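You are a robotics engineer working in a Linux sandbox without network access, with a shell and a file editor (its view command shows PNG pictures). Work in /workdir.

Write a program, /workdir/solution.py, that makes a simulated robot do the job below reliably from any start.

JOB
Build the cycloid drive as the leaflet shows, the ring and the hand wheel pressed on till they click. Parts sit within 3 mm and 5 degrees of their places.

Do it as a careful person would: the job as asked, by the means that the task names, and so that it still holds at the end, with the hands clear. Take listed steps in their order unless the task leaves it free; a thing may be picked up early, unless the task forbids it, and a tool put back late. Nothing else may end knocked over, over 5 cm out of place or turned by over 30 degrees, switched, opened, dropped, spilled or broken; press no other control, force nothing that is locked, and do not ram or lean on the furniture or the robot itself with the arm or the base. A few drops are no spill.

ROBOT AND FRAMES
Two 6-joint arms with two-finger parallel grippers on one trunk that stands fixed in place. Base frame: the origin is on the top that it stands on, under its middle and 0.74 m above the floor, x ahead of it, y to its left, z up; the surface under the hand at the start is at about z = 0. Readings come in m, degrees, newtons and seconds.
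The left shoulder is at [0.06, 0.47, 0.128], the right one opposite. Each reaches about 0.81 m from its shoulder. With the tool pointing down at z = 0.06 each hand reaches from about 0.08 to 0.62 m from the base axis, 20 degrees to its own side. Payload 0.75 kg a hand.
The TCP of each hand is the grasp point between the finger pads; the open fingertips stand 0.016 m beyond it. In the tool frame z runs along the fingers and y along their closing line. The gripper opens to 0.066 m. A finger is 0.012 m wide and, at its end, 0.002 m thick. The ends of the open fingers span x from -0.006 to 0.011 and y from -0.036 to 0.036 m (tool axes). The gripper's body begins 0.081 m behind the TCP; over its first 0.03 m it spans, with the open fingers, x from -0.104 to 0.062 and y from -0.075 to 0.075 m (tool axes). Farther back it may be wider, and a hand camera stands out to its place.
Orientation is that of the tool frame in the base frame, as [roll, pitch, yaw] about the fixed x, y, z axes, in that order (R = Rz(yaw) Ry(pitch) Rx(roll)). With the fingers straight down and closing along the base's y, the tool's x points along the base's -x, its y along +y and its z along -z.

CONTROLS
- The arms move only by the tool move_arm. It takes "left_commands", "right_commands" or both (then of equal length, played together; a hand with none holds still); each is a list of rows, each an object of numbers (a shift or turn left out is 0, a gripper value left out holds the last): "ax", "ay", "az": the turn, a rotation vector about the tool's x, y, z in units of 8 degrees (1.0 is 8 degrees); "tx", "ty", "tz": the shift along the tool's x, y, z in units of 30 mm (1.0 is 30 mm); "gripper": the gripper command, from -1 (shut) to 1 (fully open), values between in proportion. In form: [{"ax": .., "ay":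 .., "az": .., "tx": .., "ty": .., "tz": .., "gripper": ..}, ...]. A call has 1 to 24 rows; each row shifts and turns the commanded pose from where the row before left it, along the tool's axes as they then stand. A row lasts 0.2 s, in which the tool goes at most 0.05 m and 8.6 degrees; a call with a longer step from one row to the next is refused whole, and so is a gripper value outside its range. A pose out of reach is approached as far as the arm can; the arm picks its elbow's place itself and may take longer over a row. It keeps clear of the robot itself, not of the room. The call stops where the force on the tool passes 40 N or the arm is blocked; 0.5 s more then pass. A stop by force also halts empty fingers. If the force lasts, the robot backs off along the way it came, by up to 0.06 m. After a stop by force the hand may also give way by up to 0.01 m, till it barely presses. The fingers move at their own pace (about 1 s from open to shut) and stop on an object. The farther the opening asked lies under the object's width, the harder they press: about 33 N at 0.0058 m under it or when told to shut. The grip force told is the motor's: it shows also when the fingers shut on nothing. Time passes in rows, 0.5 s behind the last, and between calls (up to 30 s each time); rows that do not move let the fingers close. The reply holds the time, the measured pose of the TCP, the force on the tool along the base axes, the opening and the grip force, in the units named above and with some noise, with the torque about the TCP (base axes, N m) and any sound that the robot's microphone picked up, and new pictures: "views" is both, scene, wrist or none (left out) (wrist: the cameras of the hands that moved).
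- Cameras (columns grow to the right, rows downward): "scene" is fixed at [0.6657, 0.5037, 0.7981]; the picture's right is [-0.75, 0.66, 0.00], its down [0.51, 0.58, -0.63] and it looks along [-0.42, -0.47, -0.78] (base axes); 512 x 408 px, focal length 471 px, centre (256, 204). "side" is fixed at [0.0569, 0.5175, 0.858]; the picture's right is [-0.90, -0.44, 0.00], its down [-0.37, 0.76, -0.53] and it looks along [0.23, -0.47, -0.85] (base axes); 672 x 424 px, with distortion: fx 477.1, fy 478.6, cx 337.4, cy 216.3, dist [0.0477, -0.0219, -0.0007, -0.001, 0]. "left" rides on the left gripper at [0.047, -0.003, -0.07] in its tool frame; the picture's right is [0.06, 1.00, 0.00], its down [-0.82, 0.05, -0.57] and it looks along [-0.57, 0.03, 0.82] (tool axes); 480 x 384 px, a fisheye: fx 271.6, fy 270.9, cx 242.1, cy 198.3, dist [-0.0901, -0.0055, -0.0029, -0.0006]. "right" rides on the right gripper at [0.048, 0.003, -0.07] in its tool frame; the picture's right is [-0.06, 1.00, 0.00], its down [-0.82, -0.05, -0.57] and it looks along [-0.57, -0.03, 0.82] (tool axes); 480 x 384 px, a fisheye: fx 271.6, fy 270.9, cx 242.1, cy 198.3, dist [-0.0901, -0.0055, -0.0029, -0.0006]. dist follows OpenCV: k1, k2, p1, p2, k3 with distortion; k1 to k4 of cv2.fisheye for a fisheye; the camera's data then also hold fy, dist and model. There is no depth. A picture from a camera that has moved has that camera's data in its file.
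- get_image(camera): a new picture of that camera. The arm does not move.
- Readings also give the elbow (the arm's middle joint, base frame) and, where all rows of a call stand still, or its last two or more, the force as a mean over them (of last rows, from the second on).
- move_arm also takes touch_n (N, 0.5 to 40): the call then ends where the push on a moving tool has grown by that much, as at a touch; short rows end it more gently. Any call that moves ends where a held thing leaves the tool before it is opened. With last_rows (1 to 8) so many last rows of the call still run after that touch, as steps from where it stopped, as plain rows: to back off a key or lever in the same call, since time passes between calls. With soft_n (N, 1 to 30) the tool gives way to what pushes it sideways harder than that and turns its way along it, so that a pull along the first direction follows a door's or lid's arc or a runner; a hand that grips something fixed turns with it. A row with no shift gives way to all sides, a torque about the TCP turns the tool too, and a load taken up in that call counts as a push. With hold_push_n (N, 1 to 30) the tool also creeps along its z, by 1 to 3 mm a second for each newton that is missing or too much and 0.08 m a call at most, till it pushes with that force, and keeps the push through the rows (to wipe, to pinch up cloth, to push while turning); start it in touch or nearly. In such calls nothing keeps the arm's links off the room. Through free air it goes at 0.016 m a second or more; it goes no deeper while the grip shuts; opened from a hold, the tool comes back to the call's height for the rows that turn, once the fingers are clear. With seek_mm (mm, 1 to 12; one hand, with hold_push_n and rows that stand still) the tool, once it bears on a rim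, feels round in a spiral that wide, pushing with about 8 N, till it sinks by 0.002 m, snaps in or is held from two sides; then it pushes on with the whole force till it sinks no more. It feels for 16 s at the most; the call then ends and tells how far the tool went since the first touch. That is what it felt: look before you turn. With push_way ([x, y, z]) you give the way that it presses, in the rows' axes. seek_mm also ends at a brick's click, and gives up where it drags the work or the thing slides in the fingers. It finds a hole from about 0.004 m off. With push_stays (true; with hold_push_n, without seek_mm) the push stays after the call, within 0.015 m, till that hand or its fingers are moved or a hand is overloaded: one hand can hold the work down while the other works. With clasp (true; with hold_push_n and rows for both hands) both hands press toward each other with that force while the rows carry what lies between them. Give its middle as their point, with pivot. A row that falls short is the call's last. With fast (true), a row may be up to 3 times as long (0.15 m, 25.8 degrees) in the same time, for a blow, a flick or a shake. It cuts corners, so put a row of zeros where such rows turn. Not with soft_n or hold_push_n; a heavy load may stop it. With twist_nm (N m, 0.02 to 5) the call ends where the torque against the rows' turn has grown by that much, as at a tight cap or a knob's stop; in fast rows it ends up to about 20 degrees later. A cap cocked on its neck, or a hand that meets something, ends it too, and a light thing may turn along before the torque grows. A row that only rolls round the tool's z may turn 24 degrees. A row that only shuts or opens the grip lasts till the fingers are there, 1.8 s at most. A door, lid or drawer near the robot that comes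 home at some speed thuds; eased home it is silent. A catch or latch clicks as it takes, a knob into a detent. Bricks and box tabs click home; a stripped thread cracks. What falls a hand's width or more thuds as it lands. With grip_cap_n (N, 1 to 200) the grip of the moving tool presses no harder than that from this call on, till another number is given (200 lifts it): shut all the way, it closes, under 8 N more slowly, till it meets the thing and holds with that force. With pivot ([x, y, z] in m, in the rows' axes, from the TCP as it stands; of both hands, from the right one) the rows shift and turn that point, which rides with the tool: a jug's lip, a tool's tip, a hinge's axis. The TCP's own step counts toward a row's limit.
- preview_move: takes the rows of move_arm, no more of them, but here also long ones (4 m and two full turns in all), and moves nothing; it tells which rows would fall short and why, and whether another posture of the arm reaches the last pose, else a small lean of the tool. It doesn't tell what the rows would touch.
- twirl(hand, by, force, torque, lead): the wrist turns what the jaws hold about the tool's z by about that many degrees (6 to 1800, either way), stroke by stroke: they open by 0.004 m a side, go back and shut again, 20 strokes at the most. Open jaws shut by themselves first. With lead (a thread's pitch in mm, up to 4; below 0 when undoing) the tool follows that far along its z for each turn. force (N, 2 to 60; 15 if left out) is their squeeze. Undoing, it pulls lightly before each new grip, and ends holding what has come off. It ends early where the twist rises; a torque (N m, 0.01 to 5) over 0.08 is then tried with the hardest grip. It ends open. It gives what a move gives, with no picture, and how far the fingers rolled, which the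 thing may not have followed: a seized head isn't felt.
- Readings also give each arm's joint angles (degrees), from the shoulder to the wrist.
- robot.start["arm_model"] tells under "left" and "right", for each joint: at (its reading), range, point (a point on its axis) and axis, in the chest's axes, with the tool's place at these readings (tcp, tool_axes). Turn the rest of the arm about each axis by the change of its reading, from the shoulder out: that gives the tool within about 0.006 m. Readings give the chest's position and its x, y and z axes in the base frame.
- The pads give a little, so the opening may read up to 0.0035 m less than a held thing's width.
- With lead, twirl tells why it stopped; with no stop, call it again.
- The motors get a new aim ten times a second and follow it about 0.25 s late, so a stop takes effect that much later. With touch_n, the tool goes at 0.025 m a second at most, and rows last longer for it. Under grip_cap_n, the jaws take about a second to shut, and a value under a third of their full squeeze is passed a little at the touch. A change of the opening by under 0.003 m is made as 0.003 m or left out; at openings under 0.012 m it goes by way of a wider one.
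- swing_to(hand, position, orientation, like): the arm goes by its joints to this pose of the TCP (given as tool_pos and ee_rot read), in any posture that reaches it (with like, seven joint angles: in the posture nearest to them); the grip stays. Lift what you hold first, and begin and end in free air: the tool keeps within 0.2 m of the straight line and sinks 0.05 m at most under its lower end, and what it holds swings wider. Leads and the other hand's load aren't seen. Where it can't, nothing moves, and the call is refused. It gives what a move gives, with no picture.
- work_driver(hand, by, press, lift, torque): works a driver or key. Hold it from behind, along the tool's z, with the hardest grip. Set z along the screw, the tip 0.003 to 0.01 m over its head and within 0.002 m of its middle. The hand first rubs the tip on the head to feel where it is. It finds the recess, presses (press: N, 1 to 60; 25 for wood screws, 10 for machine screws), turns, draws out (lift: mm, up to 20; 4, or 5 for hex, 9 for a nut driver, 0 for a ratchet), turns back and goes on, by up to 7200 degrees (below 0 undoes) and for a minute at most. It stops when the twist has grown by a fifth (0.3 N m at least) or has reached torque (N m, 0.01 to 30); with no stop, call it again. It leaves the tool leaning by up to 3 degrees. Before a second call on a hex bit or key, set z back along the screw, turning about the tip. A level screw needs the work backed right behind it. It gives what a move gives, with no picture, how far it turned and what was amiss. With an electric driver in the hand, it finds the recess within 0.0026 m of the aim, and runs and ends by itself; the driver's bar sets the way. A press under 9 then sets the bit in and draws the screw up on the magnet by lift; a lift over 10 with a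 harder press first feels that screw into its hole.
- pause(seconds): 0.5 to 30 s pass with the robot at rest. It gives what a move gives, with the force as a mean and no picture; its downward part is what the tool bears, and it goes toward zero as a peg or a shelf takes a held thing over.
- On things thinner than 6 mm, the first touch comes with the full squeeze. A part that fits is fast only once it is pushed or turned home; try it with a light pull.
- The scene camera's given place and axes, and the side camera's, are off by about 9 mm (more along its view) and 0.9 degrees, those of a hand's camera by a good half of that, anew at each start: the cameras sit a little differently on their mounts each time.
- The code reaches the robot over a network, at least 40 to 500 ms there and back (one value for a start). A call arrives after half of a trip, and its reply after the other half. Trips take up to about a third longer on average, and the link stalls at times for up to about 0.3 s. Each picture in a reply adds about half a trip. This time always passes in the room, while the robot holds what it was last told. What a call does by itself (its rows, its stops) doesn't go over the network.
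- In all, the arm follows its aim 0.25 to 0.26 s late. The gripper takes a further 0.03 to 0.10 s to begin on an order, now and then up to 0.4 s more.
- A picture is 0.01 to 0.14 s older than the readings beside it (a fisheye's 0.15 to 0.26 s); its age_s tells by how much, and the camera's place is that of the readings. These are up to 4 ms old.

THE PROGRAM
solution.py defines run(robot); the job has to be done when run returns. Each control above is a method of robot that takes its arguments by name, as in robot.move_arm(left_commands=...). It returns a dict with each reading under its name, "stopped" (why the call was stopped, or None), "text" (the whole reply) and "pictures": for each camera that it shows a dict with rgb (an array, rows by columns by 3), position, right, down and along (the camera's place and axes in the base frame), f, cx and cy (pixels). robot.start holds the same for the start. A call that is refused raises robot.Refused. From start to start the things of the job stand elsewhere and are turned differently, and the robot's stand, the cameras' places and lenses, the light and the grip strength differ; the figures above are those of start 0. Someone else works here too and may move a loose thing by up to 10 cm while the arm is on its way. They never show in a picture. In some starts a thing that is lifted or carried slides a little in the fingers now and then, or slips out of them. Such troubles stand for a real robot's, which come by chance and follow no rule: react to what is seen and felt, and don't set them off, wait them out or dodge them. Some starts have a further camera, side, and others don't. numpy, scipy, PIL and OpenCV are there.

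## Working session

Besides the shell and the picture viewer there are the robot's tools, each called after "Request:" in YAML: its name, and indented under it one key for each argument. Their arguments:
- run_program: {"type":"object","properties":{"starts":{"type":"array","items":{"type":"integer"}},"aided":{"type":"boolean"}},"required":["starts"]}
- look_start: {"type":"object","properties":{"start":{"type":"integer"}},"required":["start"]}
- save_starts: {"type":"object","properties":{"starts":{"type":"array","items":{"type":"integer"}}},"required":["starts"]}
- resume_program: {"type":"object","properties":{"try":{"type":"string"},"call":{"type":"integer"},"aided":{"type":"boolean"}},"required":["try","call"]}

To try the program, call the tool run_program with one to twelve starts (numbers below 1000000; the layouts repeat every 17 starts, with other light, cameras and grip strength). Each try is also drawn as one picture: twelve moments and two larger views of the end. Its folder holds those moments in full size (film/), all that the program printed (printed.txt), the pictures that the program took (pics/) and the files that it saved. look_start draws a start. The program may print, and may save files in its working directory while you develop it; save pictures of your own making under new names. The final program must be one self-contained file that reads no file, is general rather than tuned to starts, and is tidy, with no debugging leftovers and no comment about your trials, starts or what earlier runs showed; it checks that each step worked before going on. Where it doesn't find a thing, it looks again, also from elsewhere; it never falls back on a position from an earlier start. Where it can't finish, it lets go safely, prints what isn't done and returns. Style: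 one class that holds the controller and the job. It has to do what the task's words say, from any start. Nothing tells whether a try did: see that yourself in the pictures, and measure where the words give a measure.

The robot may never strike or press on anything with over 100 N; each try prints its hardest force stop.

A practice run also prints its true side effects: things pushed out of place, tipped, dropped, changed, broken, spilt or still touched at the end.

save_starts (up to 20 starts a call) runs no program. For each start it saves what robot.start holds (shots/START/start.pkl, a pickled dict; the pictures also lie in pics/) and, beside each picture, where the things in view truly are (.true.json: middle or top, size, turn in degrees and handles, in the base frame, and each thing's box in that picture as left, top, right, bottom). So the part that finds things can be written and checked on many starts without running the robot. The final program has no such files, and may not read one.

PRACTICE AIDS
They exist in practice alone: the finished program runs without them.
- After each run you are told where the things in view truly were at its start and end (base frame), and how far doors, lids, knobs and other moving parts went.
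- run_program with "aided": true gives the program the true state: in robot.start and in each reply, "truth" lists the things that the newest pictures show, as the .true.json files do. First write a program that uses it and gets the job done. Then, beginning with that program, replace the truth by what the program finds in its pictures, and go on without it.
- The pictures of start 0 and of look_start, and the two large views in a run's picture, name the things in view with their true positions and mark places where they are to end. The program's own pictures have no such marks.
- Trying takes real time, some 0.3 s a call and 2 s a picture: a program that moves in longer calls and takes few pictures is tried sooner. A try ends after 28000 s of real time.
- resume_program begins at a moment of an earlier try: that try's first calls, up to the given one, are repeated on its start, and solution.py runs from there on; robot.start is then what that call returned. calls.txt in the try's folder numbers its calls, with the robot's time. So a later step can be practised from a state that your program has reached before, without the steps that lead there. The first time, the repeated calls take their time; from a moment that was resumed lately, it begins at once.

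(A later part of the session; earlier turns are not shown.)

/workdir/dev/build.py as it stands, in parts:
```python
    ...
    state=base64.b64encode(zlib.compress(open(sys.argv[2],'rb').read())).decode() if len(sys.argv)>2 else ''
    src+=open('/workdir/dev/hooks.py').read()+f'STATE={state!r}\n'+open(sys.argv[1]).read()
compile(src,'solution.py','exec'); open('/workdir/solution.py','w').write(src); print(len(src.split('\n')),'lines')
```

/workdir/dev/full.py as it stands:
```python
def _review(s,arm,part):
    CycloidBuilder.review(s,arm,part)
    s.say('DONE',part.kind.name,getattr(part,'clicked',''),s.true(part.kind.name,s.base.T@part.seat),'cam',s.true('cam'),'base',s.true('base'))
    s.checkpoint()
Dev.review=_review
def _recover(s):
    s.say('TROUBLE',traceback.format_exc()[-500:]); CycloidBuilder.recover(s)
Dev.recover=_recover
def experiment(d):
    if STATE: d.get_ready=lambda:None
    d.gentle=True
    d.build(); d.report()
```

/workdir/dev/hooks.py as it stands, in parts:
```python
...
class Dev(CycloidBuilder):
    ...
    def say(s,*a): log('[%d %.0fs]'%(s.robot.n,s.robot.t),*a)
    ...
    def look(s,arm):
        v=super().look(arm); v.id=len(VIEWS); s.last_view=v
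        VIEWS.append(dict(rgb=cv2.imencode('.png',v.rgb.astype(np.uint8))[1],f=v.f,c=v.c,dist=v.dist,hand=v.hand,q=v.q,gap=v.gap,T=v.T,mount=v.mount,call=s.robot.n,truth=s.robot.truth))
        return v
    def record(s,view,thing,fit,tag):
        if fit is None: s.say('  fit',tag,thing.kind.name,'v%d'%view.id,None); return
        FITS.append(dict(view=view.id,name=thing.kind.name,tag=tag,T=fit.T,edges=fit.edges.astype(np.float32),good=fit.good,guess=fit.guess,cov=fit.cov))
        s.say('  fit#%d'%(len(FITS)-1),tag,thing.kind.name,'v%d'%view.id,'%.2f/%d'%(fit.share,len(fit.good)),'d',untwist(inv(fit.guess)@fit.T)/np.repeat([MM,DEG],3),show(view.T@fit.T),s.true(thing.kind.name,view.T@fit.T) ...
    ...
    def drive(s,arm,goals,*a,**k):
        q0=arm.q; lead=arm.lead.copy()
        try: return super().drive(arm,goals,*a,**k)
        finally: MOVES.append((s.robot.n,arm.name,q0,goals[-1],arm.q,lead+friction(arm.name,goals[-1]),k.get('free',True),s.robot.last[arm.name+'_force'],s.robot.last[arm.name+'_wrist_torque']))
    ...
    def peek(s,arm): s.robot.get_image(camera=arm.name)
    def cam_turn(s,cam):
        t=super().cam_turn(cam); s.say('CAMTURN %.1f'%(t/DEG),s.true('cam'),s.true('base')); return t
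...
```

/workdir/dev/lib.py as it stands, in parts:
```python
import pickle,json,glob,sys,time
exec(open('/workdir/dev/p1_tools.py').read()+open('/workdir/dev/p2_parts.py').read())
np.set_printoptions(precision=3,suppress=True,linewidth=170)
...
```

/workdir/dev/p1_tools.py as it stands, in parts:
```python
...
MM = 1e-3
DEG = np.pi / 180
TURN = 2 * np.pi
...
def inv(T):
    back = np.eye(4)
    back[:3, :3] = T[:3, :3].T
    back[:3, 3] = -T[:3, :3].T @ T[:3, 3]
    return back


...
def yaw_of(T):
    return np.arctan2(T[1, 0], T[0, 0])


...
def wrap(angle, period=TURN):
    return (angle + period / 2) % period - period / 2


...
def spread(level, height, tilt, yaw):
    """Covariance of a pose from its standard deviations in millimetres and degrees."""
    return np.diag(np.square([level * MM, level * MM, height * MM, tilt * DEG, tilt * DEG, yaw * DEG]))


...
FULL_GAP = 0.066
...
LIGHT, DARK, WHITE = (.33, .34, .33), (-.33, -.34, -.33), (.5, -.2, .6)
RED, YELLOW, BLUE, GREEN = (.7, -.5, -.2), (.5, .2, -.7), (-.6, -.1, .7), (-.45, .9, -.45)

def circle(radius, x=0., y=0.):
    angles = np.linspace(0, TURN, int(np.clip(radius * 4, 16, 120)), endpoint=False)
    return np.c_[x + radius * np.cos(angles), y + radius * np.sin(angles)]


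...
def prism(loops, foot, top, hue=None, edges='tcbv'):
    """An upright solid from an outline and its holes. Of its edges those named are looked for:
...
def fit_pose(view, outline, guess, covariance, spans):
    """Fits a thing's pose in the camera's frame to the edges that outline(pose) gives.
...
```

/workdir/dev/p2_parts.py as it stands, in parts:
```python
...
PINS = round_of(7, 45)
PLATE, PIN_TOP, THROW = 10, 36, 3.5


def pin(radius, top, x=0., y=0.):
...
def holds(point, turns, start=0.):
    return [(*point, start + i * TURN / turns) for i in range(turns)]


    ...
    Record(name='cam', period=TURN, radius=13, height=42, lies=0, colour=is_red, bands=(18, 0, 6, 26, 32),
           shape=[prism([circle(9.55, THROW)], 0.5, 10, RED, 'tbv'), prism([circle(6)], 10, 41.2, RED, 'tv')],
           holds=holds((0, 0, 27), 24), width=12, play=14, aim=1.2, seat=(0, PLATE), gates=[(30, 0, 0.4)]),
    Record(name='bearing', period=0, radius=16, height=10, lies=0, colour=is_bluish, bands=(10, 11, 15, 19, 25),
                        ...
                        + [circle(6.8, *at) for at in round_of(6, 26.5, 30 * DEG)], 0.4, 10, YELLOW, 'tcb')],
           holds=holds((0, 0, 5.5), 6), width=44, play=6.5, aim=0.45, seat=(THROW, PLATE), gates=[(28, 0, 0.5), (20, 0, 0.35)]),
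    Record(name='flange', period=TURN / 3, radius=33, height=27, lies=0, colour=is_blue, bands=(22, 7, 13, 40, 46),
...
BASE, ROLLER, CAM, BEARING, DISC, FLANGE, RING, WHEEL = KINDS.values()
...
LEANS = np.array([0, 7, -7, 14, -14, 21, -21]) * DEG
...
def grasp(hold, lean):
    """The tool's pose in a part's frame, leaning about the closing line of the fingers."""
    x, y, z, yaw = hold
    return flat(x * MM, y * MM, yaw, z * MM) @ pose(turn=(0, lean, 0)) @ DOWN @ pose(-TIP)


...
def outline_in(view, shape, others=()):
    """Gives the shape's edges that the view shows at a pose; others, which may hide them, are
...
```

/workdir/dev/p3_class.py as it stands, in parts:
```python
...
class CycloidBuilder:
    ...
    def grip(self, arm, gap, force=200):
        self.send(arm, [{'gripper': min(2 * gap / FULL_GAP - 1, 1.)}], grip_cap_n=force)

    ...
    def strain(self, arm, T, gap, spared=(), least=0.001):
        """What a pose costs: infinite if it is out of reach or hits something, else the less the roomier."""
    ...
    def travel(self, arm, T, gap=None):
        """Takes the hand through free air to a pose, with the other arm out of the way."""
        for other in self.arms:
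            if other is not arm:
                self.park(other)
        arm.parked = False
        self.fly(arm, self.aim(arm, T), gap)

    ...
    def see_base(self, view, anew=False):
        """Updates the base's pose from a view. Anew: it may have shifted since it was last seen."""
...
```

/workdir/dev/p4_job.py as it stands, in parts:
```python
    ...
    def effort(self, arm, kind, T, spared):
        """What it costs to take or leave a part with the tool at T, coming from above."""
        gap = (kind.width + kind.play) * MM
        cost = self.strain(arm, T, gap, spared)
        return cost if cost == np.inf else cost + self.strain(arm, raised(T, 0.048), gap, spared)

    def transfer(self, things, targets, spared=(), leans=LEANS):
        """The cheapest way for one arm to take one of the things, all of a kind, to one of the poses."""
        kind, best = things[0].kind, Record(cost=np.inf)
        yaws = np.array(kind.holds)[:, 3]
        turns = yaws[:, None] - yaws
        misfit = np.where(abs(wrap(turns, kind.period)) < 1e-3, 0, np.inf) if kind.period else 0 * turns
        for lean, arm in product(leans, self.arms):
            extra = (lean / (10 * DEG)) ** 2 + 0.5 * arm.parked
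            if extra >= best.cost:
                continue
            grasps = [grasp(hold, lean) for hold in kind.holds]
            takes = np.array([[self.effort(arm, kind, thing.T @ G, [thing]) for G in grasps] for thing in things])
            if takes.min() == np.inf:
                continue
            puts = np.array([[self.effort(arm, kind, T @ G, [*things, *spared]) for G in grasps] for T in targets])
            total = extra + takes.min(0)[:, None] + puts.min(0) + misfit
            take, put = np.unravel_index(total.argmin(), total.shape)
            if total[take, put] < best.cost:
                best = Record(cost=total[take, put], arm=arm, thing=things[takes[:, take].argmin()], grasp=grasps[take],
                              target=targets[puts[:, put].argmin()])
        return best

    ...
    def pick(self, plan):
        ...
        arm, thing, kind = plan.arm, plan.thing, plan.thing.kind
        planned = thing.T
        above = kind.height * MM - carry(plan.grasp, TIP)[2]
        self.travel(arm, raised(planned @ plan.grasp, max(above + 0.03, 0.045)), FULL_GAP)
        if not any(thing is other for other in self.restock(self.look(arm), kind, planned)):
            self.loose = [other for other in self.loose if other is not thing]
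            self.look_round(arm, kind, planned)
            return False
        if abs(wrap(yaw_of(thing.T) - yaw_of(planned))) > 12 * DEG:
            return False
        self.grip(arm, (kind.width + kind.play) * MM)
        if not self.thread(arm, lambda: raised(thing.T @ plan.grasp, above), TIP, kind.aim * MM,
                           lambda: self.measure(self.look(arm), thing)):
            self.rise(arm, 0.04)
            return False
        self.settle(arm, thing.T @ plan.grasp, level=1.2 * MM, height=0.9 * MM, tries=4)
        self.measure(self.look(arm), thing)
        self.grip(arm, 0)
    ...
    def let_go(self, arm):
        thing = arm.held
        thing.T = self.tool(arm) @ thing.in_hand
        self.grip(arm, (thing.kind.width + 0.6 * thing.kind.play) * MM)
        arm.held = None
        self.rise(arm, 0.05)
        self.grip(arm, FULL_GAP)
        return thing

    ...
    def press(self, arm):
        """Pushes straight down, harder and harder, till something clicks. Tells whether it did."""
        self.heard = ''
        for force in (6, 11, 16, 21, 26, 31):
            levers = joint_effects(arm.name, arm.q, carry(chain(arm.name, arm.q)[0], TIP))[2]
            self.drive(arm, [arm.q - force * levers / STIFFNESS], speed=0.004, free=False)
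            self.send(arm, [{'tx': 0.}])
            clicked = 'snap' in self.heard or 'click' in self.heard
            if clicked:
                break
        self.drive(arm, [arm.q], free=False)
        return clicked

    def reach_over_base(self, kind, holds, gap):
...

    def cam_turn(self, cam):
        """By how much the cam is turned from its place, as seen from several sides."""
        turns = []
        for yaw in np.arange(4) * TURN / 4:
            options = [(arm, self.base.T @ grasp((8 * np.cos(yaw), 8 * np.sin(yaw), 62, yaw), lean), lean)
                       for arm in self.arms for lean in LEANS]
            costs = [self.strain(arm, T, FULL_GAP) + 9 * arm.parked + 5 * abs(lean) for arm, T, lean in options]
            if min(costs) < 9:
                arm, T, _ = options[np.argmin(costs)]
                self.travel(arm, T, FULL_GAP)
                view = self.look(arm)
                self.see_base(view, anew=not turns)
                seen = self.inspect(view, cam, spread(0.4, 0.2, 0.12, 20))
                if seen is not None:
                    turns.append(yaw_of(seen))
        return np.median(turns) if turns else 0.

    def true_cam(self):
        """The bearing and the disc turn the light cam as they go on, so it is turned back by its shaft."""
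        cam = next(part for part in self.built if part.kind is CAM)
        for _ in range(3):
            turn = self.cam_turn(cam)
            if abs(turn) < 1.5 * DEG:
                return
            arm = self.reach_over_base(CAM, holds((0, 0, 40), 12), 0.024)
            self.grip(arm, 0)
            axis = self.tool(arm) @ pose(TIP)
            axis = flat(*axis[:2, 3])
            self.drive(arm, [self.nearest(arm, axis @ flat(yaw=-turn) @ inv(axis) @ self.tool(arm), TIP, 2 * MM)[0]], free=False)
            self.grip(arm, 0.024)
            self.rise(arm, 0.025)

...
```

```bash
cd /workdir; python3 - <<'E'
def sub(p,a,b):
    s=open(p).read(); assert s.count(a)==1,(p,a,s.count(a)); open(p,'w').write(s.replace(a,b))
sub('dev/p1_tools.py','RED, YELLOW, BLUE, GREEN = (.7, -.5, -.2),','RED, YELLOW, BLUE, GREEN = (.6, -1, .4),')
sub('dev/p2_parts.py',"""           shape=[prism([circle(9.55, THROW)], 0.5, 10, RED, 'tbv'), prism([circle(6)], 10, 41.2, RED, 'tv')],
""","""           shape=[prism([circle(9.6, THROW)], 0.5, 10, RED, 'tbv'), SHAFT],
           seated=[prism([circle(9.7, THROW)], 9, 10, RED, 'ts'), SHAFT], steepest=8,
""")
sub('dev/p2_parts.py',"PLATE, PIN_TOP, THROW = 10, 36, 3.5\n","PLATE, PIN_TOP, THROW = 10, 36, 3.5\nSHAFT = prism([circle(6)], 10, 40.6, RED, 'tvso')\n")
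sub('dev/p4_job.py',"for lean, arm in product(leans, self.arms):\n            extra","for lean, arm in product(leans[leans < getattr(kind, 'steepest', 90) * DEG], self.arms):\n            extra")
sub('dev/p4_job.py',"""        if abs(wrap(yaw_of(thing.T) - yaw_of(planned))) > 12 * DEG:
            return False""","""        if (abs(wrap(yaw_of(thing.T) - yaw_of(planned))) > 25 * DEG
                or self.effort(arm, kind, thing.T @ plan.grasp, [thing]) == np.inf):
            return False""")
sub('dev/p4_job.py',"""        self.grip(arm, (thing.kind.width + 0.6 * thing.kind.play) * MM)
        arm.held = None""","""        self.drive(arm, [arm.q], free=False)
        self.grip(arm, (thing.kind.width + thing.kind.play) * MM)
        arm.held = None""")
s=open('dev/p4_job.py').read()
old=s[s.index("    def cam_turn(self, cam):"):s.index("    def true_cam(self):")]
new='''    def cam_turn(self, cam):
        """By how much the cam is turned from its place, as seen from four sides."""
        turns = []
        for yaw in np.arange(4) * TURN / 4:
            options = [(arm, self.base.T @ grasp((10 * np.cos(yaw), 10 * np.sin(yaw), 56, yaw), lean), lean)
                       for arm in self.arms for lean in LEANS[LEANS < CAM.steepest * DEG]]
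            costs = [self.strain(arm, T, FULL_GAP, [self.base]) + 9 * arm.parked + 5 * abs(lean) for arm, T, lean in options]
            if min(costs) < 9:
                arm, T, _ = options[np.argmin(costs)]
                self.travel(arm, T, FULL_GAP)
                view = self.look(arm)
                self.see_base(view, anew=not turns)
                guess = inv(view.T) @ self.base.T @ cam.seat
                fit = fit_pose(view, outline_in(view, CAM.seated), guess, spread(1.5, 0.2, 0.05, 20), (7, 5, 3, 2, 2))
                if fit and fit.share > 0.55:
                    turns.append(yaw_of(inv(guess) @ fit.T))
                    self.note_turn(view, cam, fit, turns[-1])
        return np.mean(turns) if turns else 0.

'''
sub('dev/p4_job.py',old,new)
sub('dev/p2_parts.py',"holds=holds((0, 0, 5.5), 6)","holds=holds((0, 0, 5.8), 6)")
sub('dev/hooks.py',"    def cam_turn(s,cam):","    def note_turn(s,view,cam,fit,t): s.record(view,cam,fit,'insp'); s.say('INSPECT cam %.1f'%(t/DEG))\n    def cam_turn(s,cam):")
E
python3 dev/build.py dev/full.py; python3 dev/plan_test.py 1 3 2>&1 | tail -30
```

```text
1655 lines
1 True ro:l0 ro:r0 ro:r0 ro:l0 ro:l1 ro:l3 ro:l3 ca:r1 be:l1 di:r0 fl:r1 ri:l0 wh:r0 press 0.1 1s
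3 False ro:l0 ro:l0 ro:l0 ro:r0 ro:l0 ro:r1 ro:l6 ca:r7 be:l0 di:r2 fl:r2 ri:l0 wh:l0 press 0.1 1s
```

Request:
run_program:
  starts: [102,103,105,108,113,114,115,116,117,118,121,123]
  aided: true

```text
start 102: the program ran to its end; ended at 1256 s after 708 calls; force stops 0; side effects: none; picture: runs/019_start102/film.png
truly, at the start (base frame, m): drive base middle [0.311, -0.031, 0.018], turned -90.0 degrees; roller middle [0.201, 0.416, 0.009], turned -153.0 degrees; roller middle [0.407, -0.006, 0.009], turned -19.0 degrees; roller middle [0.372, 0.067, 0.009], turned 159.0 degrees; roller middle [0.167, 0.177, 0.009], turned 124.0 degrees; roller middle [0.516, 0.262, 0.009], turned 80.0 degrees; roller middle [0.3, 0.369, 0.009], turned 10.0 degrees; roller middle [0.266, 0.173, 0.009], turned 79.0 degrees; eccentric cam middle [0.195, -0.019, 0.021], turned -109.0 degrees; cam bearing middle [0.435, -0.204, 0.005], turned 92.0 degrees; lobed disc middle [0.307, -0.164, 0.014], turned -91.0 degrees; output flange middle [0.289, -0.262, 0.014], turned -60.0 degrees; pin ring middle [0.391, 0.237, 0.012], turned -89.0 degrees; hand wheel middle [0.169, -0.104, 0.009], turned -59.0 degrees; disc rest middle [0.307, -0.164, 0.005], turned -91.0 degrees; leaflet middle [0.589, 0.005, 0.133], turned -90.0 degrees
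truly, at the end (base frame, m): drive base middle [0.285, -0.017, 0.018], turned -90.0 degrees; roller middle [0.321, -0.046, 0.019], turned 27.0 degrees; roller middle [0.285, -0.063, 0.019], turned -23.0 degrees; roller middle [0.25, -0.045, 0.019], turned 87.0 degrees; roller middle [0.305, 0.023, 0.019], turned 123.0 degrees; roller middle [0.241, -0.008, 0.019], turned -32.0 degrees; roller middle [0.329, -0.007, 0.019], turned 101.0 degrees; roller middle [0.266, 0.023, 0.019], turned 68.0 degrees; eccentric cam middle [0.285, -0.021, 0.031], turned -90.0 degrees; cam bearing middle [0.285, -0.021, 0.015], turned 130.0 degrees; lobed disc middle [0.285, -0.021, 0.015], turned -90.0 degrees; output flange middle [0.279, -0.018, 0.025], turned -91.0 degrees; pin ring middle [0.285, -0.017, 0.031], turned -91.0 degrees; hand wheel middle [0.285, -0.018, 0.049], turned -45.0 degrees; ring rest middle [0.39, 0.237, 0.005], turned -89.0 degrees; disc rest middle [0.307, -0.164, 0.005], turned -91.0 degrees
Trying again, as the base is not where it was.
calls 708 t 1255.9 real 1481 cpu 66

start 103: the program ran to its end; ended at 1121 s after 584 calls; force stops 0; side effects: none; picture: runs/019_start103/film.png
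truly, at the start (base frame, m): drive base middle [0.278, -0.018, 0.018], turned 51.0 degrees; roller middle [0.109, -0.188, 0.009], turned 3.0 degrees; roller middle [0.347, 0.108, 0.009], turned -60.0 degrees; roller middle [0.081, -0.118, 0.009], turned -47.0 degrees; roller middle [0.257, 0.309, 0.009], turned -53.0 degrees; roller middle [0.122, 0.142, 0.009], turned -126.0 degrees; roller middle [0.04, 0.304, 0.009], turned 176.0 degrees; roller middle [-0.025, 0.327, 0.009], turned -63.0 degrees; eccentric cam middle [0.355, -0.241, 0.021], turned 163.0 degrees; cam bearing middle [0.115, 0.064, 0.005], turned -158.0 degrees; lobed disc middle [0.224, -0.196, 0.014], turned -108.0 degrees; output flange middle [-0.051, -0.3, 0.014], turned 45.0 degrees; pin ring middle [0.233, 0.194, 0.012], turned -86.0 degrees; hand wheel middle [0.147, -0.014, 0.009], turned 117.0 degrees; leaflet middle [0.488, -0.081, 0.133], turned -90.0 degrees; disc rest middle [0.224, -0.196, 0.005], turned -108.0 degrees
truly, at the end (base frame, m): drive base middle [0.278, -0.018, 0.018], turned 51.0 degrees; roller middle [0.267, -0.062, 0.019], turned -15.0 degrees; roller middle [0.306, 0.017, 0.019], turned -69.0 degrees; roller middle [0.306, -0.054, 0.019], turned -75.0 degrees; roller middle [0.237, 0.002, 0.019], turned -84.0 degrees; roller middle [0.237, -0.038, 0.019], turned -118.0 degrees; roller middle [0.323, -0.019, 0.019], turned 108.0 degrees; roller middle [0.268, 0.026, 0.019], turned -41.0 degrees; eccentric cam middle [0.28, -0.015, 0.031], turned 52.0 degrees; cam bearing middle [0.28, -0.015, 0.015], turned -178.0 degrees; lobed disc middle [0.28, -0.016, 0.015], turned -70.0 degrees; output flange middle [0.283, -0.022, 0.025], turned 52.0 degrees; pin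 ring middle [0.278, -0.018, 0.031], turned -1.0 degrees; hand wheel middle [0.278, -0.018, 0.049], turned 137.0 degrees; disc rest middle [0.223, -0.197, 0.005], turned -108.0 degrees; ring rest middle [0.232, 0.195, 0.005], turned -86.0 degrees
calls 584 t 1120.8 real 1322 cpu 62

start 105: the program ran to its end; ended at 1418 s after 805 calls; force stops 0; side effects: none; picture: runs/019_start105/film.png
truly, at the start (base frame, m): drive base middle [0.362, 0.028, 0.018], turned 151.0 degrees; roller middle [0.274, 0.213, 0.009], turned 157.0 degrees; roller middle [0.26, 0.274, 0.009], turned 173.0 degrees; roller middle [0.252, -0.025, 0.009], turned -173.0 degrees; roller middle [0.0, 0.077, 0.009], turned -74.0 degrees; roller middle [0.315, -0.087, 0.009], turned -9.0 degrees; roller middle [0.219, -0.114, 0.009], turned 52.0 degrees; roller middle [0.255, 0.363, 0.009], turned 121.0 degrees; eccentric cam middle [0.166, -0.315, 0.021], turned 84.0 degrees; cam bearing middle [0.155, 0.089, 0.005], turned -89.0 degrees; lobed disc middle [0.325, -0.174, 0.014], turned -93.0 degrees; output flange middle [0.345, -0.28, 0.014], turned 76.0 degrees; pin ring middle [0.399, 0.242, 0.012], turned -95.0 degrees; hand wheel middle [0.13, -0.084, 0.009], turned -48.0 degrees; ring rest middle [0.399, 0.242, 0.005], turned -95.0 degrees; disc rest middle [0.325, -0.174, 0.005], turned -93.0 degrees
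truly, at the end (base frame, m): drive base middle [0.363, 0.028, 0.018], turned 151.0 degrees; roller middle [0.355, 0.073, 0.019], turned 162.0 degrees; roller middle [0.321, 0.01, 0.019], turned 150.0 degrees; roller middle [0.393, 0.061, 0.019], turned -152.0 degrees; roller middle [0.408, 0.025, 0.019], turned -44.0 degrees; roller middle [0.389, -0.009, 0.019], turned -24.0 degrees; roller middle [0.35, -0.015, 0.019], turned 32.0 degrees; roller middle [0.323, 0.05, 0.019], turned 90.0 degrees; eccentric cam middle [0.36, 0.03, 0.031], turned 149.0 degrees; cam bearing middle [0.36, 0.03, 0.015], turned -69.0 degrees; lobed disc middle [0.36, 0.029, 0.015], turned -90.0 degrees; output flange middle [0.366, 0.034, 0.025], turned 150.0 degrees; pin ring middle [0.363, 0.028, 0.031], turned -106.0 degrees; hand wheel middle [0.363, 0.028, 0.049], turned -75.0 degrees; ring rest middle [0.399, 0.242, 0.005], turned -95.0 degrees; disc rest middle [0.325, -0.174, 0.005], turned -93.0 degrees
calls 805 t 1417.6 real 1779 cpu 68

start 108: the program ran to its end; ended at 664 s after 354 calls; force stops 0; side effects: none; picture: runs/019_start108/film.png
truly, at the start (base frame, m): drive base middle [0.242, 0.017, 0.018], turned -170.0 degrees; roller middle [0.35, 0.308, 0.009], turned 133.0 degrees; roller middle [0.396, 0.268, 0.009], turned 162.0 degrees; roller middle [0.063, 0.1, 0.009], turned 73.0 degrees; roller middle [0.4, -0.051, 0.009], turned -110.0 degrees; roller middle [0.124, -0.067, 0.009], turned 73.0 degrees; roller middle [0.433, -0.119, 0.009], turned 22.0 degrees; roller middle [0.244, 0.135, 0.009], turned 73.0 degrees; eccentric cam middle [0.153, -0.365, 0.021], turned -102.0 degrees; cam bearing middle [0.351, -0.062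, 0.005], turned -59.0 degrees; lobed disc middle [0.21, -0.223, 0.014], turned -79.0 degrees; output flange middle [0.344, -0.373, 0.014], turned 48.0 degrees; pin ring middle [0.398, 0.138, 0.012], turned -93.0 degrees; hand wheel middle [0.229, -0.132, 0.009], turned -134.0 degrees; ring rest middle [0.398, 0.138, 0.005], turned -93.0 degrees; leaflet middle [0.574, -0.063, 0.133], turned -91.0 degrees
truly, at the end (base frame, m): drive base middle [0.242, 0.017, 0.018], turned -170.0 degrees; roller middle [0.22, -0.022, 0.019], turned 92.0 degrees; roller middle [0.285, 0.005, 0.019], turned 131.0 degrees; roller middle [0.279, 0.043, 0.019], turned 102.0 degrees; roller middle [0.198, 0.01, 0.019], turned -101.0 degrees; roller middle [0.259, -0.024, 0.019], turned 92.0 degrees; roller middle [0.245, 0.062, 0.019], turned 51.0 degrees; roller middle [0.209, 0.047, 0.019], turned 62.0 degrees; eccentric cam middle [0.153, -0.365, 0.021], turned -102.0 degrees; cam bearing middle [0.351, -0.062, 0.005], turned -59.0 degrees; lobed disc middle [0.21, -0.223, 0.014], turned -79.0 degrees; output flange middle [0.344, -0.373, 0.014], turned 48.0 degrees; pin ring middle [0.398, 0.138, 0.012], turned -93.0 degrees; hand wheel middle [0.229, -0.132, 0.009], turned -134.0 degrees; ring rest middle [0.398, 0.138, 0.005], turned -93.0 degrees; sample spool middle [0.14, 0.705, 0.026], turned 0.0 degrees
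Trying again, as the cam is out of reach.
Trying again, as the cam is out of reach.
Trying again, as the cam is out of reach.
Trying again, as the cam is out of reach.
Traceback (most recent call last):
  File "solution.py", line 1638, in run
    experiment(d)
    ~~~~~~~~~~^^^
  File "solution.py", line 1654, in experiment
    d.build(); d.report()
    ~~~~~~~^^
  File "solution.py", line 1536, in build
    raise Trouble(f'the {kind.name} could not be put in')
<run_path>.Trouble: the cam could not be put in

calls 354 t 663.7 real 786 cpu 97

start 113: the program ran to its end; ended at 1164 s after 659 calls; force stops 0; side effects: none; picture: runs/019_start113/film.png
truly, at the start (base frame, m): drive base middle [0.329, -0.084, 0.018], turned -78.0 degrees; roller middle [0.155, 0.186, 0.009], turned -29.0 degrees; roller middle [0.268, 0.049, 0.009], turned -45.0 degrees; roller middle [0.356, 0.28, 0.009], turned 148.0 degrees; roller middle [0.165, -0.003, 0.009], turned 53.0 degrees; roller middle [0.277, 0.153, 0.009], turned -156.0 degrees; roller middle [0.123, 0.044, 0.009], turned -100.0 degrees; roller middle [0.285, 0.1, 0.009], turned 178.0 degrees; eccentric cam middle [0.166, 0.06, 0.021], turned -29.0 degrees; cam bearing middle [0.162, -0.146, 0.005], turned -17.0 degrees; lobed disc middle [0.259, -0.244, 0.014], turned -68.0 degrees; output flange middle [0.072, -0.197, 0.014], turned -124.0 degrees; pin ring middle [0.38, 0.146, 0.012], turned -113.0 degrees; hand wheel middle [0.12, -0.283, 0.009], turned 104.0 degrees; ring rest middle [0.38, 0.146, 0.005], turned -113.0 degrees; disc rest middle [0.259, -0.244, 0.005], turned -68.0 degrees
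truly, at the end (base frame, m): drive base middle [0.329, -0.084, 0.018], turned -78.0 degrees; roller middle [0.285, -0.083, 0.019], turned 57.0 degrees; roller middle [0.34, -0.04, 0.019], turned -54.0 degrees; roller middle [0.371, -0.066, 0.019], turned -156.0 degrees; roller middle [0.301, -0.119, 0.019], turned 34.0 degrees; roller middle [0.37, -0.105, 0.019], turned -87.0 degrees; roller middle [0.302, -0.048, 0.019], turned -118.0 degrees; roller middle [0.339, -0.129, 0.019], turned 160.0 degrees; eccentric cam middle [0.33, -0.088, 0.031], turned -76.0 degrees; cam bearing middle [0.33, -0.088, 0.015], turned -25.0 degrees; lobed disc middle [0.33, -0.088, 0.015], turned -78.0 degrees; output flange middle [0.332, -0.078, 0.025], turned 160.0 degrees; pin ring middle [0.329, -0.084, 0.031], turned -130.0 degrees; hand wheel middle [0.329, -0.085, 0.049], turned 100.0 degrees; disc rest middle [0.259, -0.243, 0.005], turned -68.0 degrees; spool cradle middle [0.14, 0.705, -0.042], turned 0.0 degrees
calls 659 t 1163.6 real 1341 cpu 66

start 114: the program ran to its end; ended at 1447 s after 773 calls; force stops 0; side effects: none; picture: runs/019_start114/film.png
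truly, at the start (base frame, m): drive base middle [0.344, -0.035, 0.018], turned 85.0 degrees; roller middle [0.141, 0.082, 0.009], turned 147.0 degrees; roller middle [0.04, 0.215, 0.009], turned -73.0 degrees; roller middle [0.213, 0.064, 0.009], turned 4.0 degrees; roller middle [0.146, 0.045, 0.009], turned 177.0 degrees; roller middle [0.203, 0.013, 0.009], turned 155.0 degrees; roller middle [0.102, 0.319, 0.009], turned 16.0 degrees; roller middle [0.32, 0.089, 0.009], turned -146.0 degrees; eccentric cam middle [0.241, -0.014, 0.021], turned -74.0 degrees; cam bearing middle [0.233, -0.357, 0.005], turned -119.0 degrees; lobed disc middle [0.307, -0.188, 0.014], turned -90.0 degrees; output flange middle [0.324, -0.311, 0.014], turned 45.0 degrees; pin ring middle [0.267, 0.212, 0.012], turned -77.0 degrees; hand wheel middle [0.15, -0.128, 0.009], turned 177.0 degrees; disc rest middle [0.307, -0.188, 0.005], turned -90.0 degrees; ring rest middle [0.267, 0.212, 0.005], turned -77.0 degrees
truly, at the end (base frame, m): drive base middle [0.346, -0.005, 0.018], turned 85.0 degrees; roller middle [0.302, -0.011, 0.019], turned -141.0 degrees; roller middle [0.313, 0.026, 0.019], turned -37.0 degrees; roller middle [0.35, 0.04, 0.019], turned 22.0 degrees; roller middle [0.384, 0.02, 0.019], turned 12.0 degrees; roller middle [0.324, -0.044, 0.019], turned 121.0 degrees; roller middle [0.39, -0.019, 0.019], turned -168.0 degrees; roller middle [0.362, -0.047, 0.019], turned 109.0 degrees; eccentric cam middle [0.347, -0.001, 0.031], turned 83.0 degrees; cam bearing middle [0.347, -0.002, 0.015], turned 145.0 degrees; lobed disc middle [0.347, -0.002, 0.015], turned -154.0 degrees; output flange middle [0.353, -0.006, 0.025], turned 85.0 degrees; pin ring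 middle [0.346, -0.005, 0.031], turned 85.0 degrees; hand wheel middle [0.346, -0.005, 0.049], turned 41.0 degrees; ring rest middle [0.267, 0.212, 0.005], turned -77.0 degrees; disc rest middle [0.307, -0.188, 0.005], turned -91.0 degrees
Trying again, as the base is not where it was.
calls 773 t 1446.6 real 1654 cpu 71

start 115: the program ran to its end; ended at 1303 s after 712 calls; force stops 0; side effects: none; picture: runs/019_start115/film.png
truly, at the start (base frame, m): drive base middle [0.323, 0.016, 0.018], turned -95.0 degrees; roller middle [0.127, -0.108, 0.009], turned 23.0 degrees; roller middle [0.01, 0.227, 0.009], turned -40.0 degrees; roller middle [0.154, 0.113, 0.009], turned 90.0 degrees; roller middle [0.149, 0.201, 0.009], turned 134.0 degrees; roller middle [0.227, 0.015, 0.009], turned -155.0 degrees; roller middle [0.102, 0.224, 0.009], turned 52.0 degrees; roller middle [0.193, 0.225, 0.009], turned -147.0 degrees; eccentric cam middle [0.153, -0.289, 0.021], turned -66.0 degrees; cam bearing middle [0.129, -0.235, 0.005], turned -129.0 degrees; lobed disc middle [0.229, -0.259, 0.014], turned -83.0 degrees; output flange middle [0.333, -0.251, 0.014], turned -75.0 degrees; pin ring middle [0.331, 0.173, 0.012], turned -94.0 degrees; hand wheel middle [0.309, -0.14, 0.009], turned 21.0 degrees; leaflet middle [0.535, -0.046, 0.133], turned -89.0 degrees; ring rest middle [0.331, 0.173, 0.005], turned -94.0 degrees
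truly, at the end (base frame, m): drive base middle [0.323, 0.016, 0.018], turned -95.0 degrees; roller middle [0.319, -0.029, 0.019], turned 68.0 degrees; roller middle [0.368, 0.022, 0.019], turned -109.0 degrees; roller middle [0.307, 0.058, 0.019], turned 115.0 degrees; roller middle [0.285, -0.009, 0.019], turned 146.0 degrees; roller middle [0.356, -0.015, 0.019], turned -161.0 degrees; roller middle [0.346, 0.055, 0.019], turned 31.0 degrees; roller middle [0.28, 0.03, 0.019], turned -153.0 degrees; eccentric cam middle [0.323, 0.013, 0.031], turned -95.0 degrees; cam bearing middle [0.323, 0.013, 0.015], turned -85.0 degrees; lobed disc middle [0.322, 0.013, 0.015], turned -154.0 degrees; output flange middle [0.326, 0.01, 0.025], turned 26.0 degrees; pin ring middle [0.323, 0.016, 0.031], turned -95.0 degrees; hand wheel middle [0.323, 0.016, 0.049], turned 42.0 degrees; disc rest middle [0.229, -0.259, 0.005], turned -83.0 degrees; sample spool middle [0.09, 0.705, 0.026], turned 0.0 degrees
calls 712 t 1302.8 real 1615 cpu 64

start 116: the program ran to its end; ended at 1040 s after 580 calls; force stops 0; side effects: none; picture: runs/019_start116/film.png
truly, at the start (base frame, m): drive base middle [0.338, -0.019, 0.018], turned 99.0 degrees; roller middle [0.153, -0.123, 0.009], turned -90.0 degrees; roller middle [0.198, 0.016, 0.009], turned 172.0 degrees; roller middle [-0.001, 0.266, 0.009], turned 23.0 degrees; roller middle [0.134, 0.211, 0.009], turned 128.0 degrees; roller middle [0.174, 0.063, 0.009], turned -174.0 degrees; roller middle [0.351, 0.099, 0.009], turned -52.0 degrees; roller middle [0.162, 0.282, 0.009], turned 163.0 degrees; eccentric cam middle [0.296, -0.375, 0.021], turned 60.0 degrees; cam bearing middle [0.393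, -0.203, 0.005], turned 177.0 degrees; lobed disc middle [0.293, -0.204, 0.014], turned -90.0 degrees; output flange middle [0.177, -0.059, 0.014], turned -91.0 degrees; pin ring middle [0.263, 0.23, 0.012], turned -120.0 degrees; hand wheel middle [0.141, 0.01, 0.009], turned -76.0 degrees; leaflet middle [0.529, 0.013, 0.133], turned -89.0 degrees; disc rest middle [0.293, -0.204, 0.005], turned -90.0 degrees
truly, at the end (base frame, m): drive base middle [0.338, -0.019, 0.018], turned 99.0 degrees; roller middle [0.325, -0.062, 0.019], turned -71.0 degrees; roller middle [0.383, -0.022, 0.019], turned -49.0 degrees; roller middle [0.369, 0.014, 0.019], turned -27.0 degrees; roller middle [0.299, 0.004, 0.019], turned 133.0 degrees; roller middle [0.364, -0.056, 0.019], turned 155.0 degrees; roller middle [0.331, 0.026, 0.019], turned -63.0 degrees; roller middle [0.296, -0.036, 0.019], turned -97.0 degrees; eccentric cam middle [0.338, -0.015, 0.031], turned 100.0 degrees; cam bearing middle [0.338, -0.015, 0.015], turned -163.0 degrees; lobed disc middle [0.338, -0.016, 0.015], turned -141.0 degrees; output flange middle [0.345, -0.018, 0.025], turned 99.0 degrees; pin ring middle [0.338, -0.019, 0.031], turned -4.0 degrees; hand wheel middle [0.338, -0.019, 0.049], turned -171.0 degrees; ring rest middle [0.263, 0.23, 0.005], turned -120.0 degrees; disc rest middle [0.292, -0.204, 0.005], turned -90.0 degrees
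calls 580 t 1040.0 real 1216 cpu 62

start 117: the program ran to its end; ended at 1400 s after 836 calls; force stops 0; side effects: none; picture: runs/019_start117/film.png
truly, at the start (base frame, m): drive base middle [0.398, -0.072, 0.018], turned 91.0 degrees; roller middle [0.175, 0.071, 0.009], turned -87.0 degrees; roller middle [0.073, 0.152, 0.009], turned 145.0 degrees; roller middle [0.265, -0.012, 0.009], turned -162.0 degrees; roller middle [0.257, 0.048, 0.009], turned 51.0 degrees; roller middle [0.356, -0.165, 0.009], turned -141.0 degrees; roller middle [0.061, 0.284, 0.009], turned -179.0 degrees; roller middle [0.288, 0.245, 0.009], turned 108.0 degrees; eccentric cam middle [0.369, -0.231, 0.021], turned 58.0 degrees; cam bearing middle [0.5, -0.23, 0.005], turned -36.0 degrees; lobed disc middle [0.271, -0.253, 0.014], turned -126.0 degrees; output flange middle [0.194, -0.36, 0.014], turned -113.0 degrees; pin ring middle [0.375, 0.085, 0.012], turned -117.0 degrees; hand wheel middle [0.244, -0.072, 0.009], turned -10.0 degrees; ring rest middle [0.375, 0.085, 0.005], turned -117.0 degrees; disc rest middle [0.271, -0.253, 0.005], turned -126.0 degrees
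truly, at the end (base frame, m): drive base middle [0.398, -0.072, 0.018], turned 91.0 degrees; roller middle [0.363, -0.044, 0.019], turned -116.0 degrees; roller middle [0.398, -0.027, 0.019], turned -114.0 degrees; roller middle [0.354, -0.082, 0.019], turned 179.0 degrees; roller middle [0.418, -0.112, 0.019], turned 22.0 degrees; roller middle [0.379, -0.113, 0.019], turned -140.0 degrees; roller middle [0.442, -0.081, 0.019], turned 95.0 degrees; roller middle [0.433, -0.044, 0.019], turned -180.0 degrees; eccentric cam middle [0.397, -0.068, 0.031], turned 100.0 degrees; cam bearing middle [0.397, -0.069, 0.015], turned -16.0 degrees; lobed disc middle [0.398, -0.069, 0.015], turned 150.0 degrees; output flange middle [0.395, -0.078, 0.025], turned -28.0 degrees; pin ring middle [0.398, -0.072, 0.031], turned -115.0 degrees; hand wheel middle [0.398, -0.072, 0.049], turned -92.0 degrees; disc rest middle [0.271, -0.253, 0.005], turned -126.0 degrees; sample spool middle [0.14, 0.705, 0.026], turned 0.0 degrees
calls 836 t 1399.9 real 1850 cpu 70

start 118: the program ran to its end; ended at 1371 s after 782 calls; force stops 0; side effects: none; picture: runs/019_start118/film.png
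truly, at the start (base frame, m): drive base middle [0.37, 0.055, 0.018], turned -106.0 degrees; roller middle [0.366, 0.159, 0.009], turned 151.0 degrees; roller middle [0.244, -0.001, 0.009], turned -116.0 degrees; roller middle [0.159, 0.292, 0.009], turned 69.0 degrees; roller middle [0.295, 0.225, 0.009], turned -98.0 degrees; roller middle [0.254, 0.316, 0.009], turned 132.0 degrees; roller middle [0.134, 0.22, 0.009], turned 30.0 degrees; roller middle [0.101, 0.075, 0.009], turned -103.0 degrees; eccentric cam middle [0.289, -0.128, 0.021], turned 29.0 degrees; cam bearing middle [0.258, 0.153, 0.005], turned -14.0 degrees; lobed disc middle [0.387, -0.105, 0.014], turned -67.0 degrees; output flange middle [0.246, -0.265, 0.014], turned -2.0 degrees; pin ring middle [0.396, 0.261, 0.012], turned -94.0 degrees; hand wheel middle [0.209, -0.194, 0.009], turned 130.0 degrees; ring rest middle [0.396, 0.261, 0.005], turned -94.0 degrees; disc rest middle [0.387, -0.105, 0.005], turned -67.0 degrees
truly, at the end (base frame, m): drive base middle [0.37, 0.055, 0.018], turned -106.0 degrees; roller middle [0.397, 0.018, 0.019], turned 115.0 degrees; roller middle [0.363, 0.099, 0.019], turned -50.0 degrees; roller middle [0.415, 0.053, 0.019], turned -55.0 degrees; roller middle [0.4, 0.089, 0.019], turned -97.0 degrees; roller middle [0.331, 0.077, 0.019], turned 104.0 degrees; roller middle [0.328, 0.037, 0.019], turned 41.0 degrees; roller middle [0.358, 0.011, 0.019], turned -49.0 degrees; eccentric cam middle [0.369, 0.051, 0.031], turned -108.0 degrees; cam bearing middle [0.369, 0.051, 0.015], turned -12.0 degrees; lobed disc middle [0.369, 0.051, 0.015], turned -47.0 degrees; output flange middle [0.364, 0.056, 0.025], turned -104.0 degrees; pin ring middle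 [0.37, 0.055, 0.031], turned -106.0 degrees; hand wheel middle [0.37, 0.054, 0.049], turned -16.0 degrees; ring rest middle [0.395, 0.261, 0.005], turned -94.0 degrees; disc rest middle [0.387, -0.104, 0.005], turned -67.0 degrees
Trying again, as the base is not where it was.
Trying again, as the base is not where it was.
calls 782 t 1371.4 real 1595 cpu 69

start 121: the program ran to its end; ended at 2113 s after 916 calls; force stops 0; side effects: none; picture: runs/019_start121/film.png
truly, at the start (base frame, m): drive base middle [0.378, -0.01, 0.018], turned -36.0 degrees; roller middle [0.181, -0.08, 0.009], turned -13.0 degrees; roller middle [0.235, -0.103, 0.009], turned -65.0 degrees; roller middle [0.219, 0.2, 0.009], turned 37.0 degrees; roller middle [0.468, 0.3, 0.009], turned 107.0 degrees; roller middle [0.168, -0.119, 0.009], turned -37.0 degrees; roller middle [0.103, 0.001, 0.009], turned 142.0 degrees; roller middle [0.175, 0.131, 0.009], turned 127.0 degrees; eccentric cam middle [0.225, -0.021, 0.021], turned -43.0 degrees; cam bearing middle [0.341, -0.289, 0.005], turned 69.0 degrees; lobed disc middle [0.359, -0.167, 0.014], turned -59.0 degrees; output flange middle [0.244, -0.305, 0.014], turned -85.0 degrees; pin ring middle [0.338, 0.172, 0.012], turned -71.0 degrees; hand wheel middle [0.428, -0.384, 0.009], turned -154.0 degrees; ring rest middle [0.338, 0.172, 0.005], turned -71.0 degrees; disc rest middle [0.359, -0.167, 0.005], turned -59.0 degrees
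truly, at the end (base frame, m): drive base middle [0.378, -0.01, 0.018], turned -36.0 degrees; roller middle [0.38, -0.055, 0.019], turned -20.0 degrees; roller middle [0.344, -0.039, 0.019], turned -71.0 degrees; roller middle [0.357, 0.03, 0.019], turned 41.0 degrees; roller middle [0.334, -0.002, 0.019], turned -179.0 degrees; roller middle [0.415, -0.036, 0.019], turned -64.0 degrees; roller middle [0.397, 0.031, 0.019], turned -164.0 degrees; roller middle [0.202, 0.072, 0.008], turned 104.0 degrees; eccentric cam middle [0.225, -0.021, 0.021], turned -43.0 degrees; cam bearing middle [0.341, -0.289, 0.005], turned 69.0 degrees; lobed disc middle [0.359, -0.167, 0.014], turned -59.0 degrees; output flange middle [0.244, -0.305, 0.014], turned -85.0 degrees; pin ring middle [0.338, 0.172, 0.012], turned -71.0 degrees; hand wheel middle [0.428, -0.384, 0.009], turned -154.0 degrees; ring rest middle [0.338, 0.172, 0.005], turned -71.0 degrees; disc rest middle [0.359, -0.167, 0.005], turned -59.0 degrees
Trying again, as the left arm was stopped: stopped in row 7 (left hand): the held thing left the tool; the commanded pose is now the measured one.
Traceback (most recent call last):
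  File "solution.py", line 1638, in run
    experiment(d)
    ~~~~~~~~~~^^^
  File "solution.py", line 1654, in experiment
    d.build(); d.report()
    ~~~~~~~^^
  File "solution.py", line 1536, in build
    raise Trouble(f'the {kind.name} could not be put in')
<run_path>.Trouble: the roller could not be put in

calls 916 t 2112.4 real 1948 cpu 394

start 123: the program ran to its end; ended at 1171 s after 632 calls; force stops 0; side effects: none; picture: runs/019_start123/film.png
truly, at the start (base frame, m): drive base middle [0.305, -0.044, 0.018], turned -92.0 degrees; roller middle [0.147, 0.016, 0.009], turned 165.0 degrees; roller middle [0.4, 0.064, 0.009], turned -36.0 degrees; roller middle [0.184, 0.208, 0.009], turned 169.0 degrees; roller middle [0.435, 0.261, 0.009], turned -14.0 degrees; roller middle [0.154, -0.097, 0.009], turned 79.0 degrees; roller middle [0.118, 0.232, 0.009], turned -105.0 degrees; roller middle [0.002, 0.207, 0.009], turned 141.0 degrees; eccentric cam middle [0.19, -0.047, 0.021], turned -172.0 degrees; cam bearing middle [0.266, -0.383, 0.005], turned 34.0 degrees; lobed disc middle [0.341, -0.18, 0.014], turned -111.0 degrees; output flange middle [0.12, -0.205, 0.014], turned -114.0 degrees; pin ring middle [0.273, 0.147, 0.012], turned -90.0 degrees; hand wheel middle [0.298, -0.29, 0.009], turned -55.0 degrees; disc rest middle [0.341, -0.18, 0.005], turned -111.0 degrees; ring rest middle [0.273, 0.147, 0.005], turned -90.0 degrees
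truly, at the end (base frame, m): drive base middle [0.305, -0.044, 0.018], turned -92.0 degrees; roller middle [0.261, -0.032, 0.019], turned 63.0 degrees; roller middle [0.339, -0.073, 0.019], turned -98.0 degrees; roller middle [0.326, -0.003, 0.019], turned 172.0 degrees; roller middle [0.303, -0.089, 0.019], turned -47.0 degrees; roller middle [0.269, -0.07, 0.019], turned 57.0 degrees; roller middle [0.349, -0.035, 0.019], turned -16.0 degrees; roller middle [0.287, -0.002, 0.019], turned 179.0 degrees; eccentric cam middle [0.305, -0.047, 0.031], turned -92.0 degrees; cam bearing middle [0.305, -0.047, 0.015], turned 72.0 degrees; lobed disc middle [0.305, -0.047, 0.015], turned -92.0 degrees; output flange middle [0.298, -0.044, 0.025], turned -92.0 degrees; pin ring middle [0.305, -0.044, 0.031], turned -41.0 degrees; hand wheel middle [0.305, -0.044, 0.049], turned -45.0 degrees; disc rest middle [0.34, -0.181, 0.005], turned -111.0 degrees; ring rest middle [0.273, 0.147, 0.005], turned -90.0 degrees
calls 632 t 1170.9 real 1334 cpu 66
```

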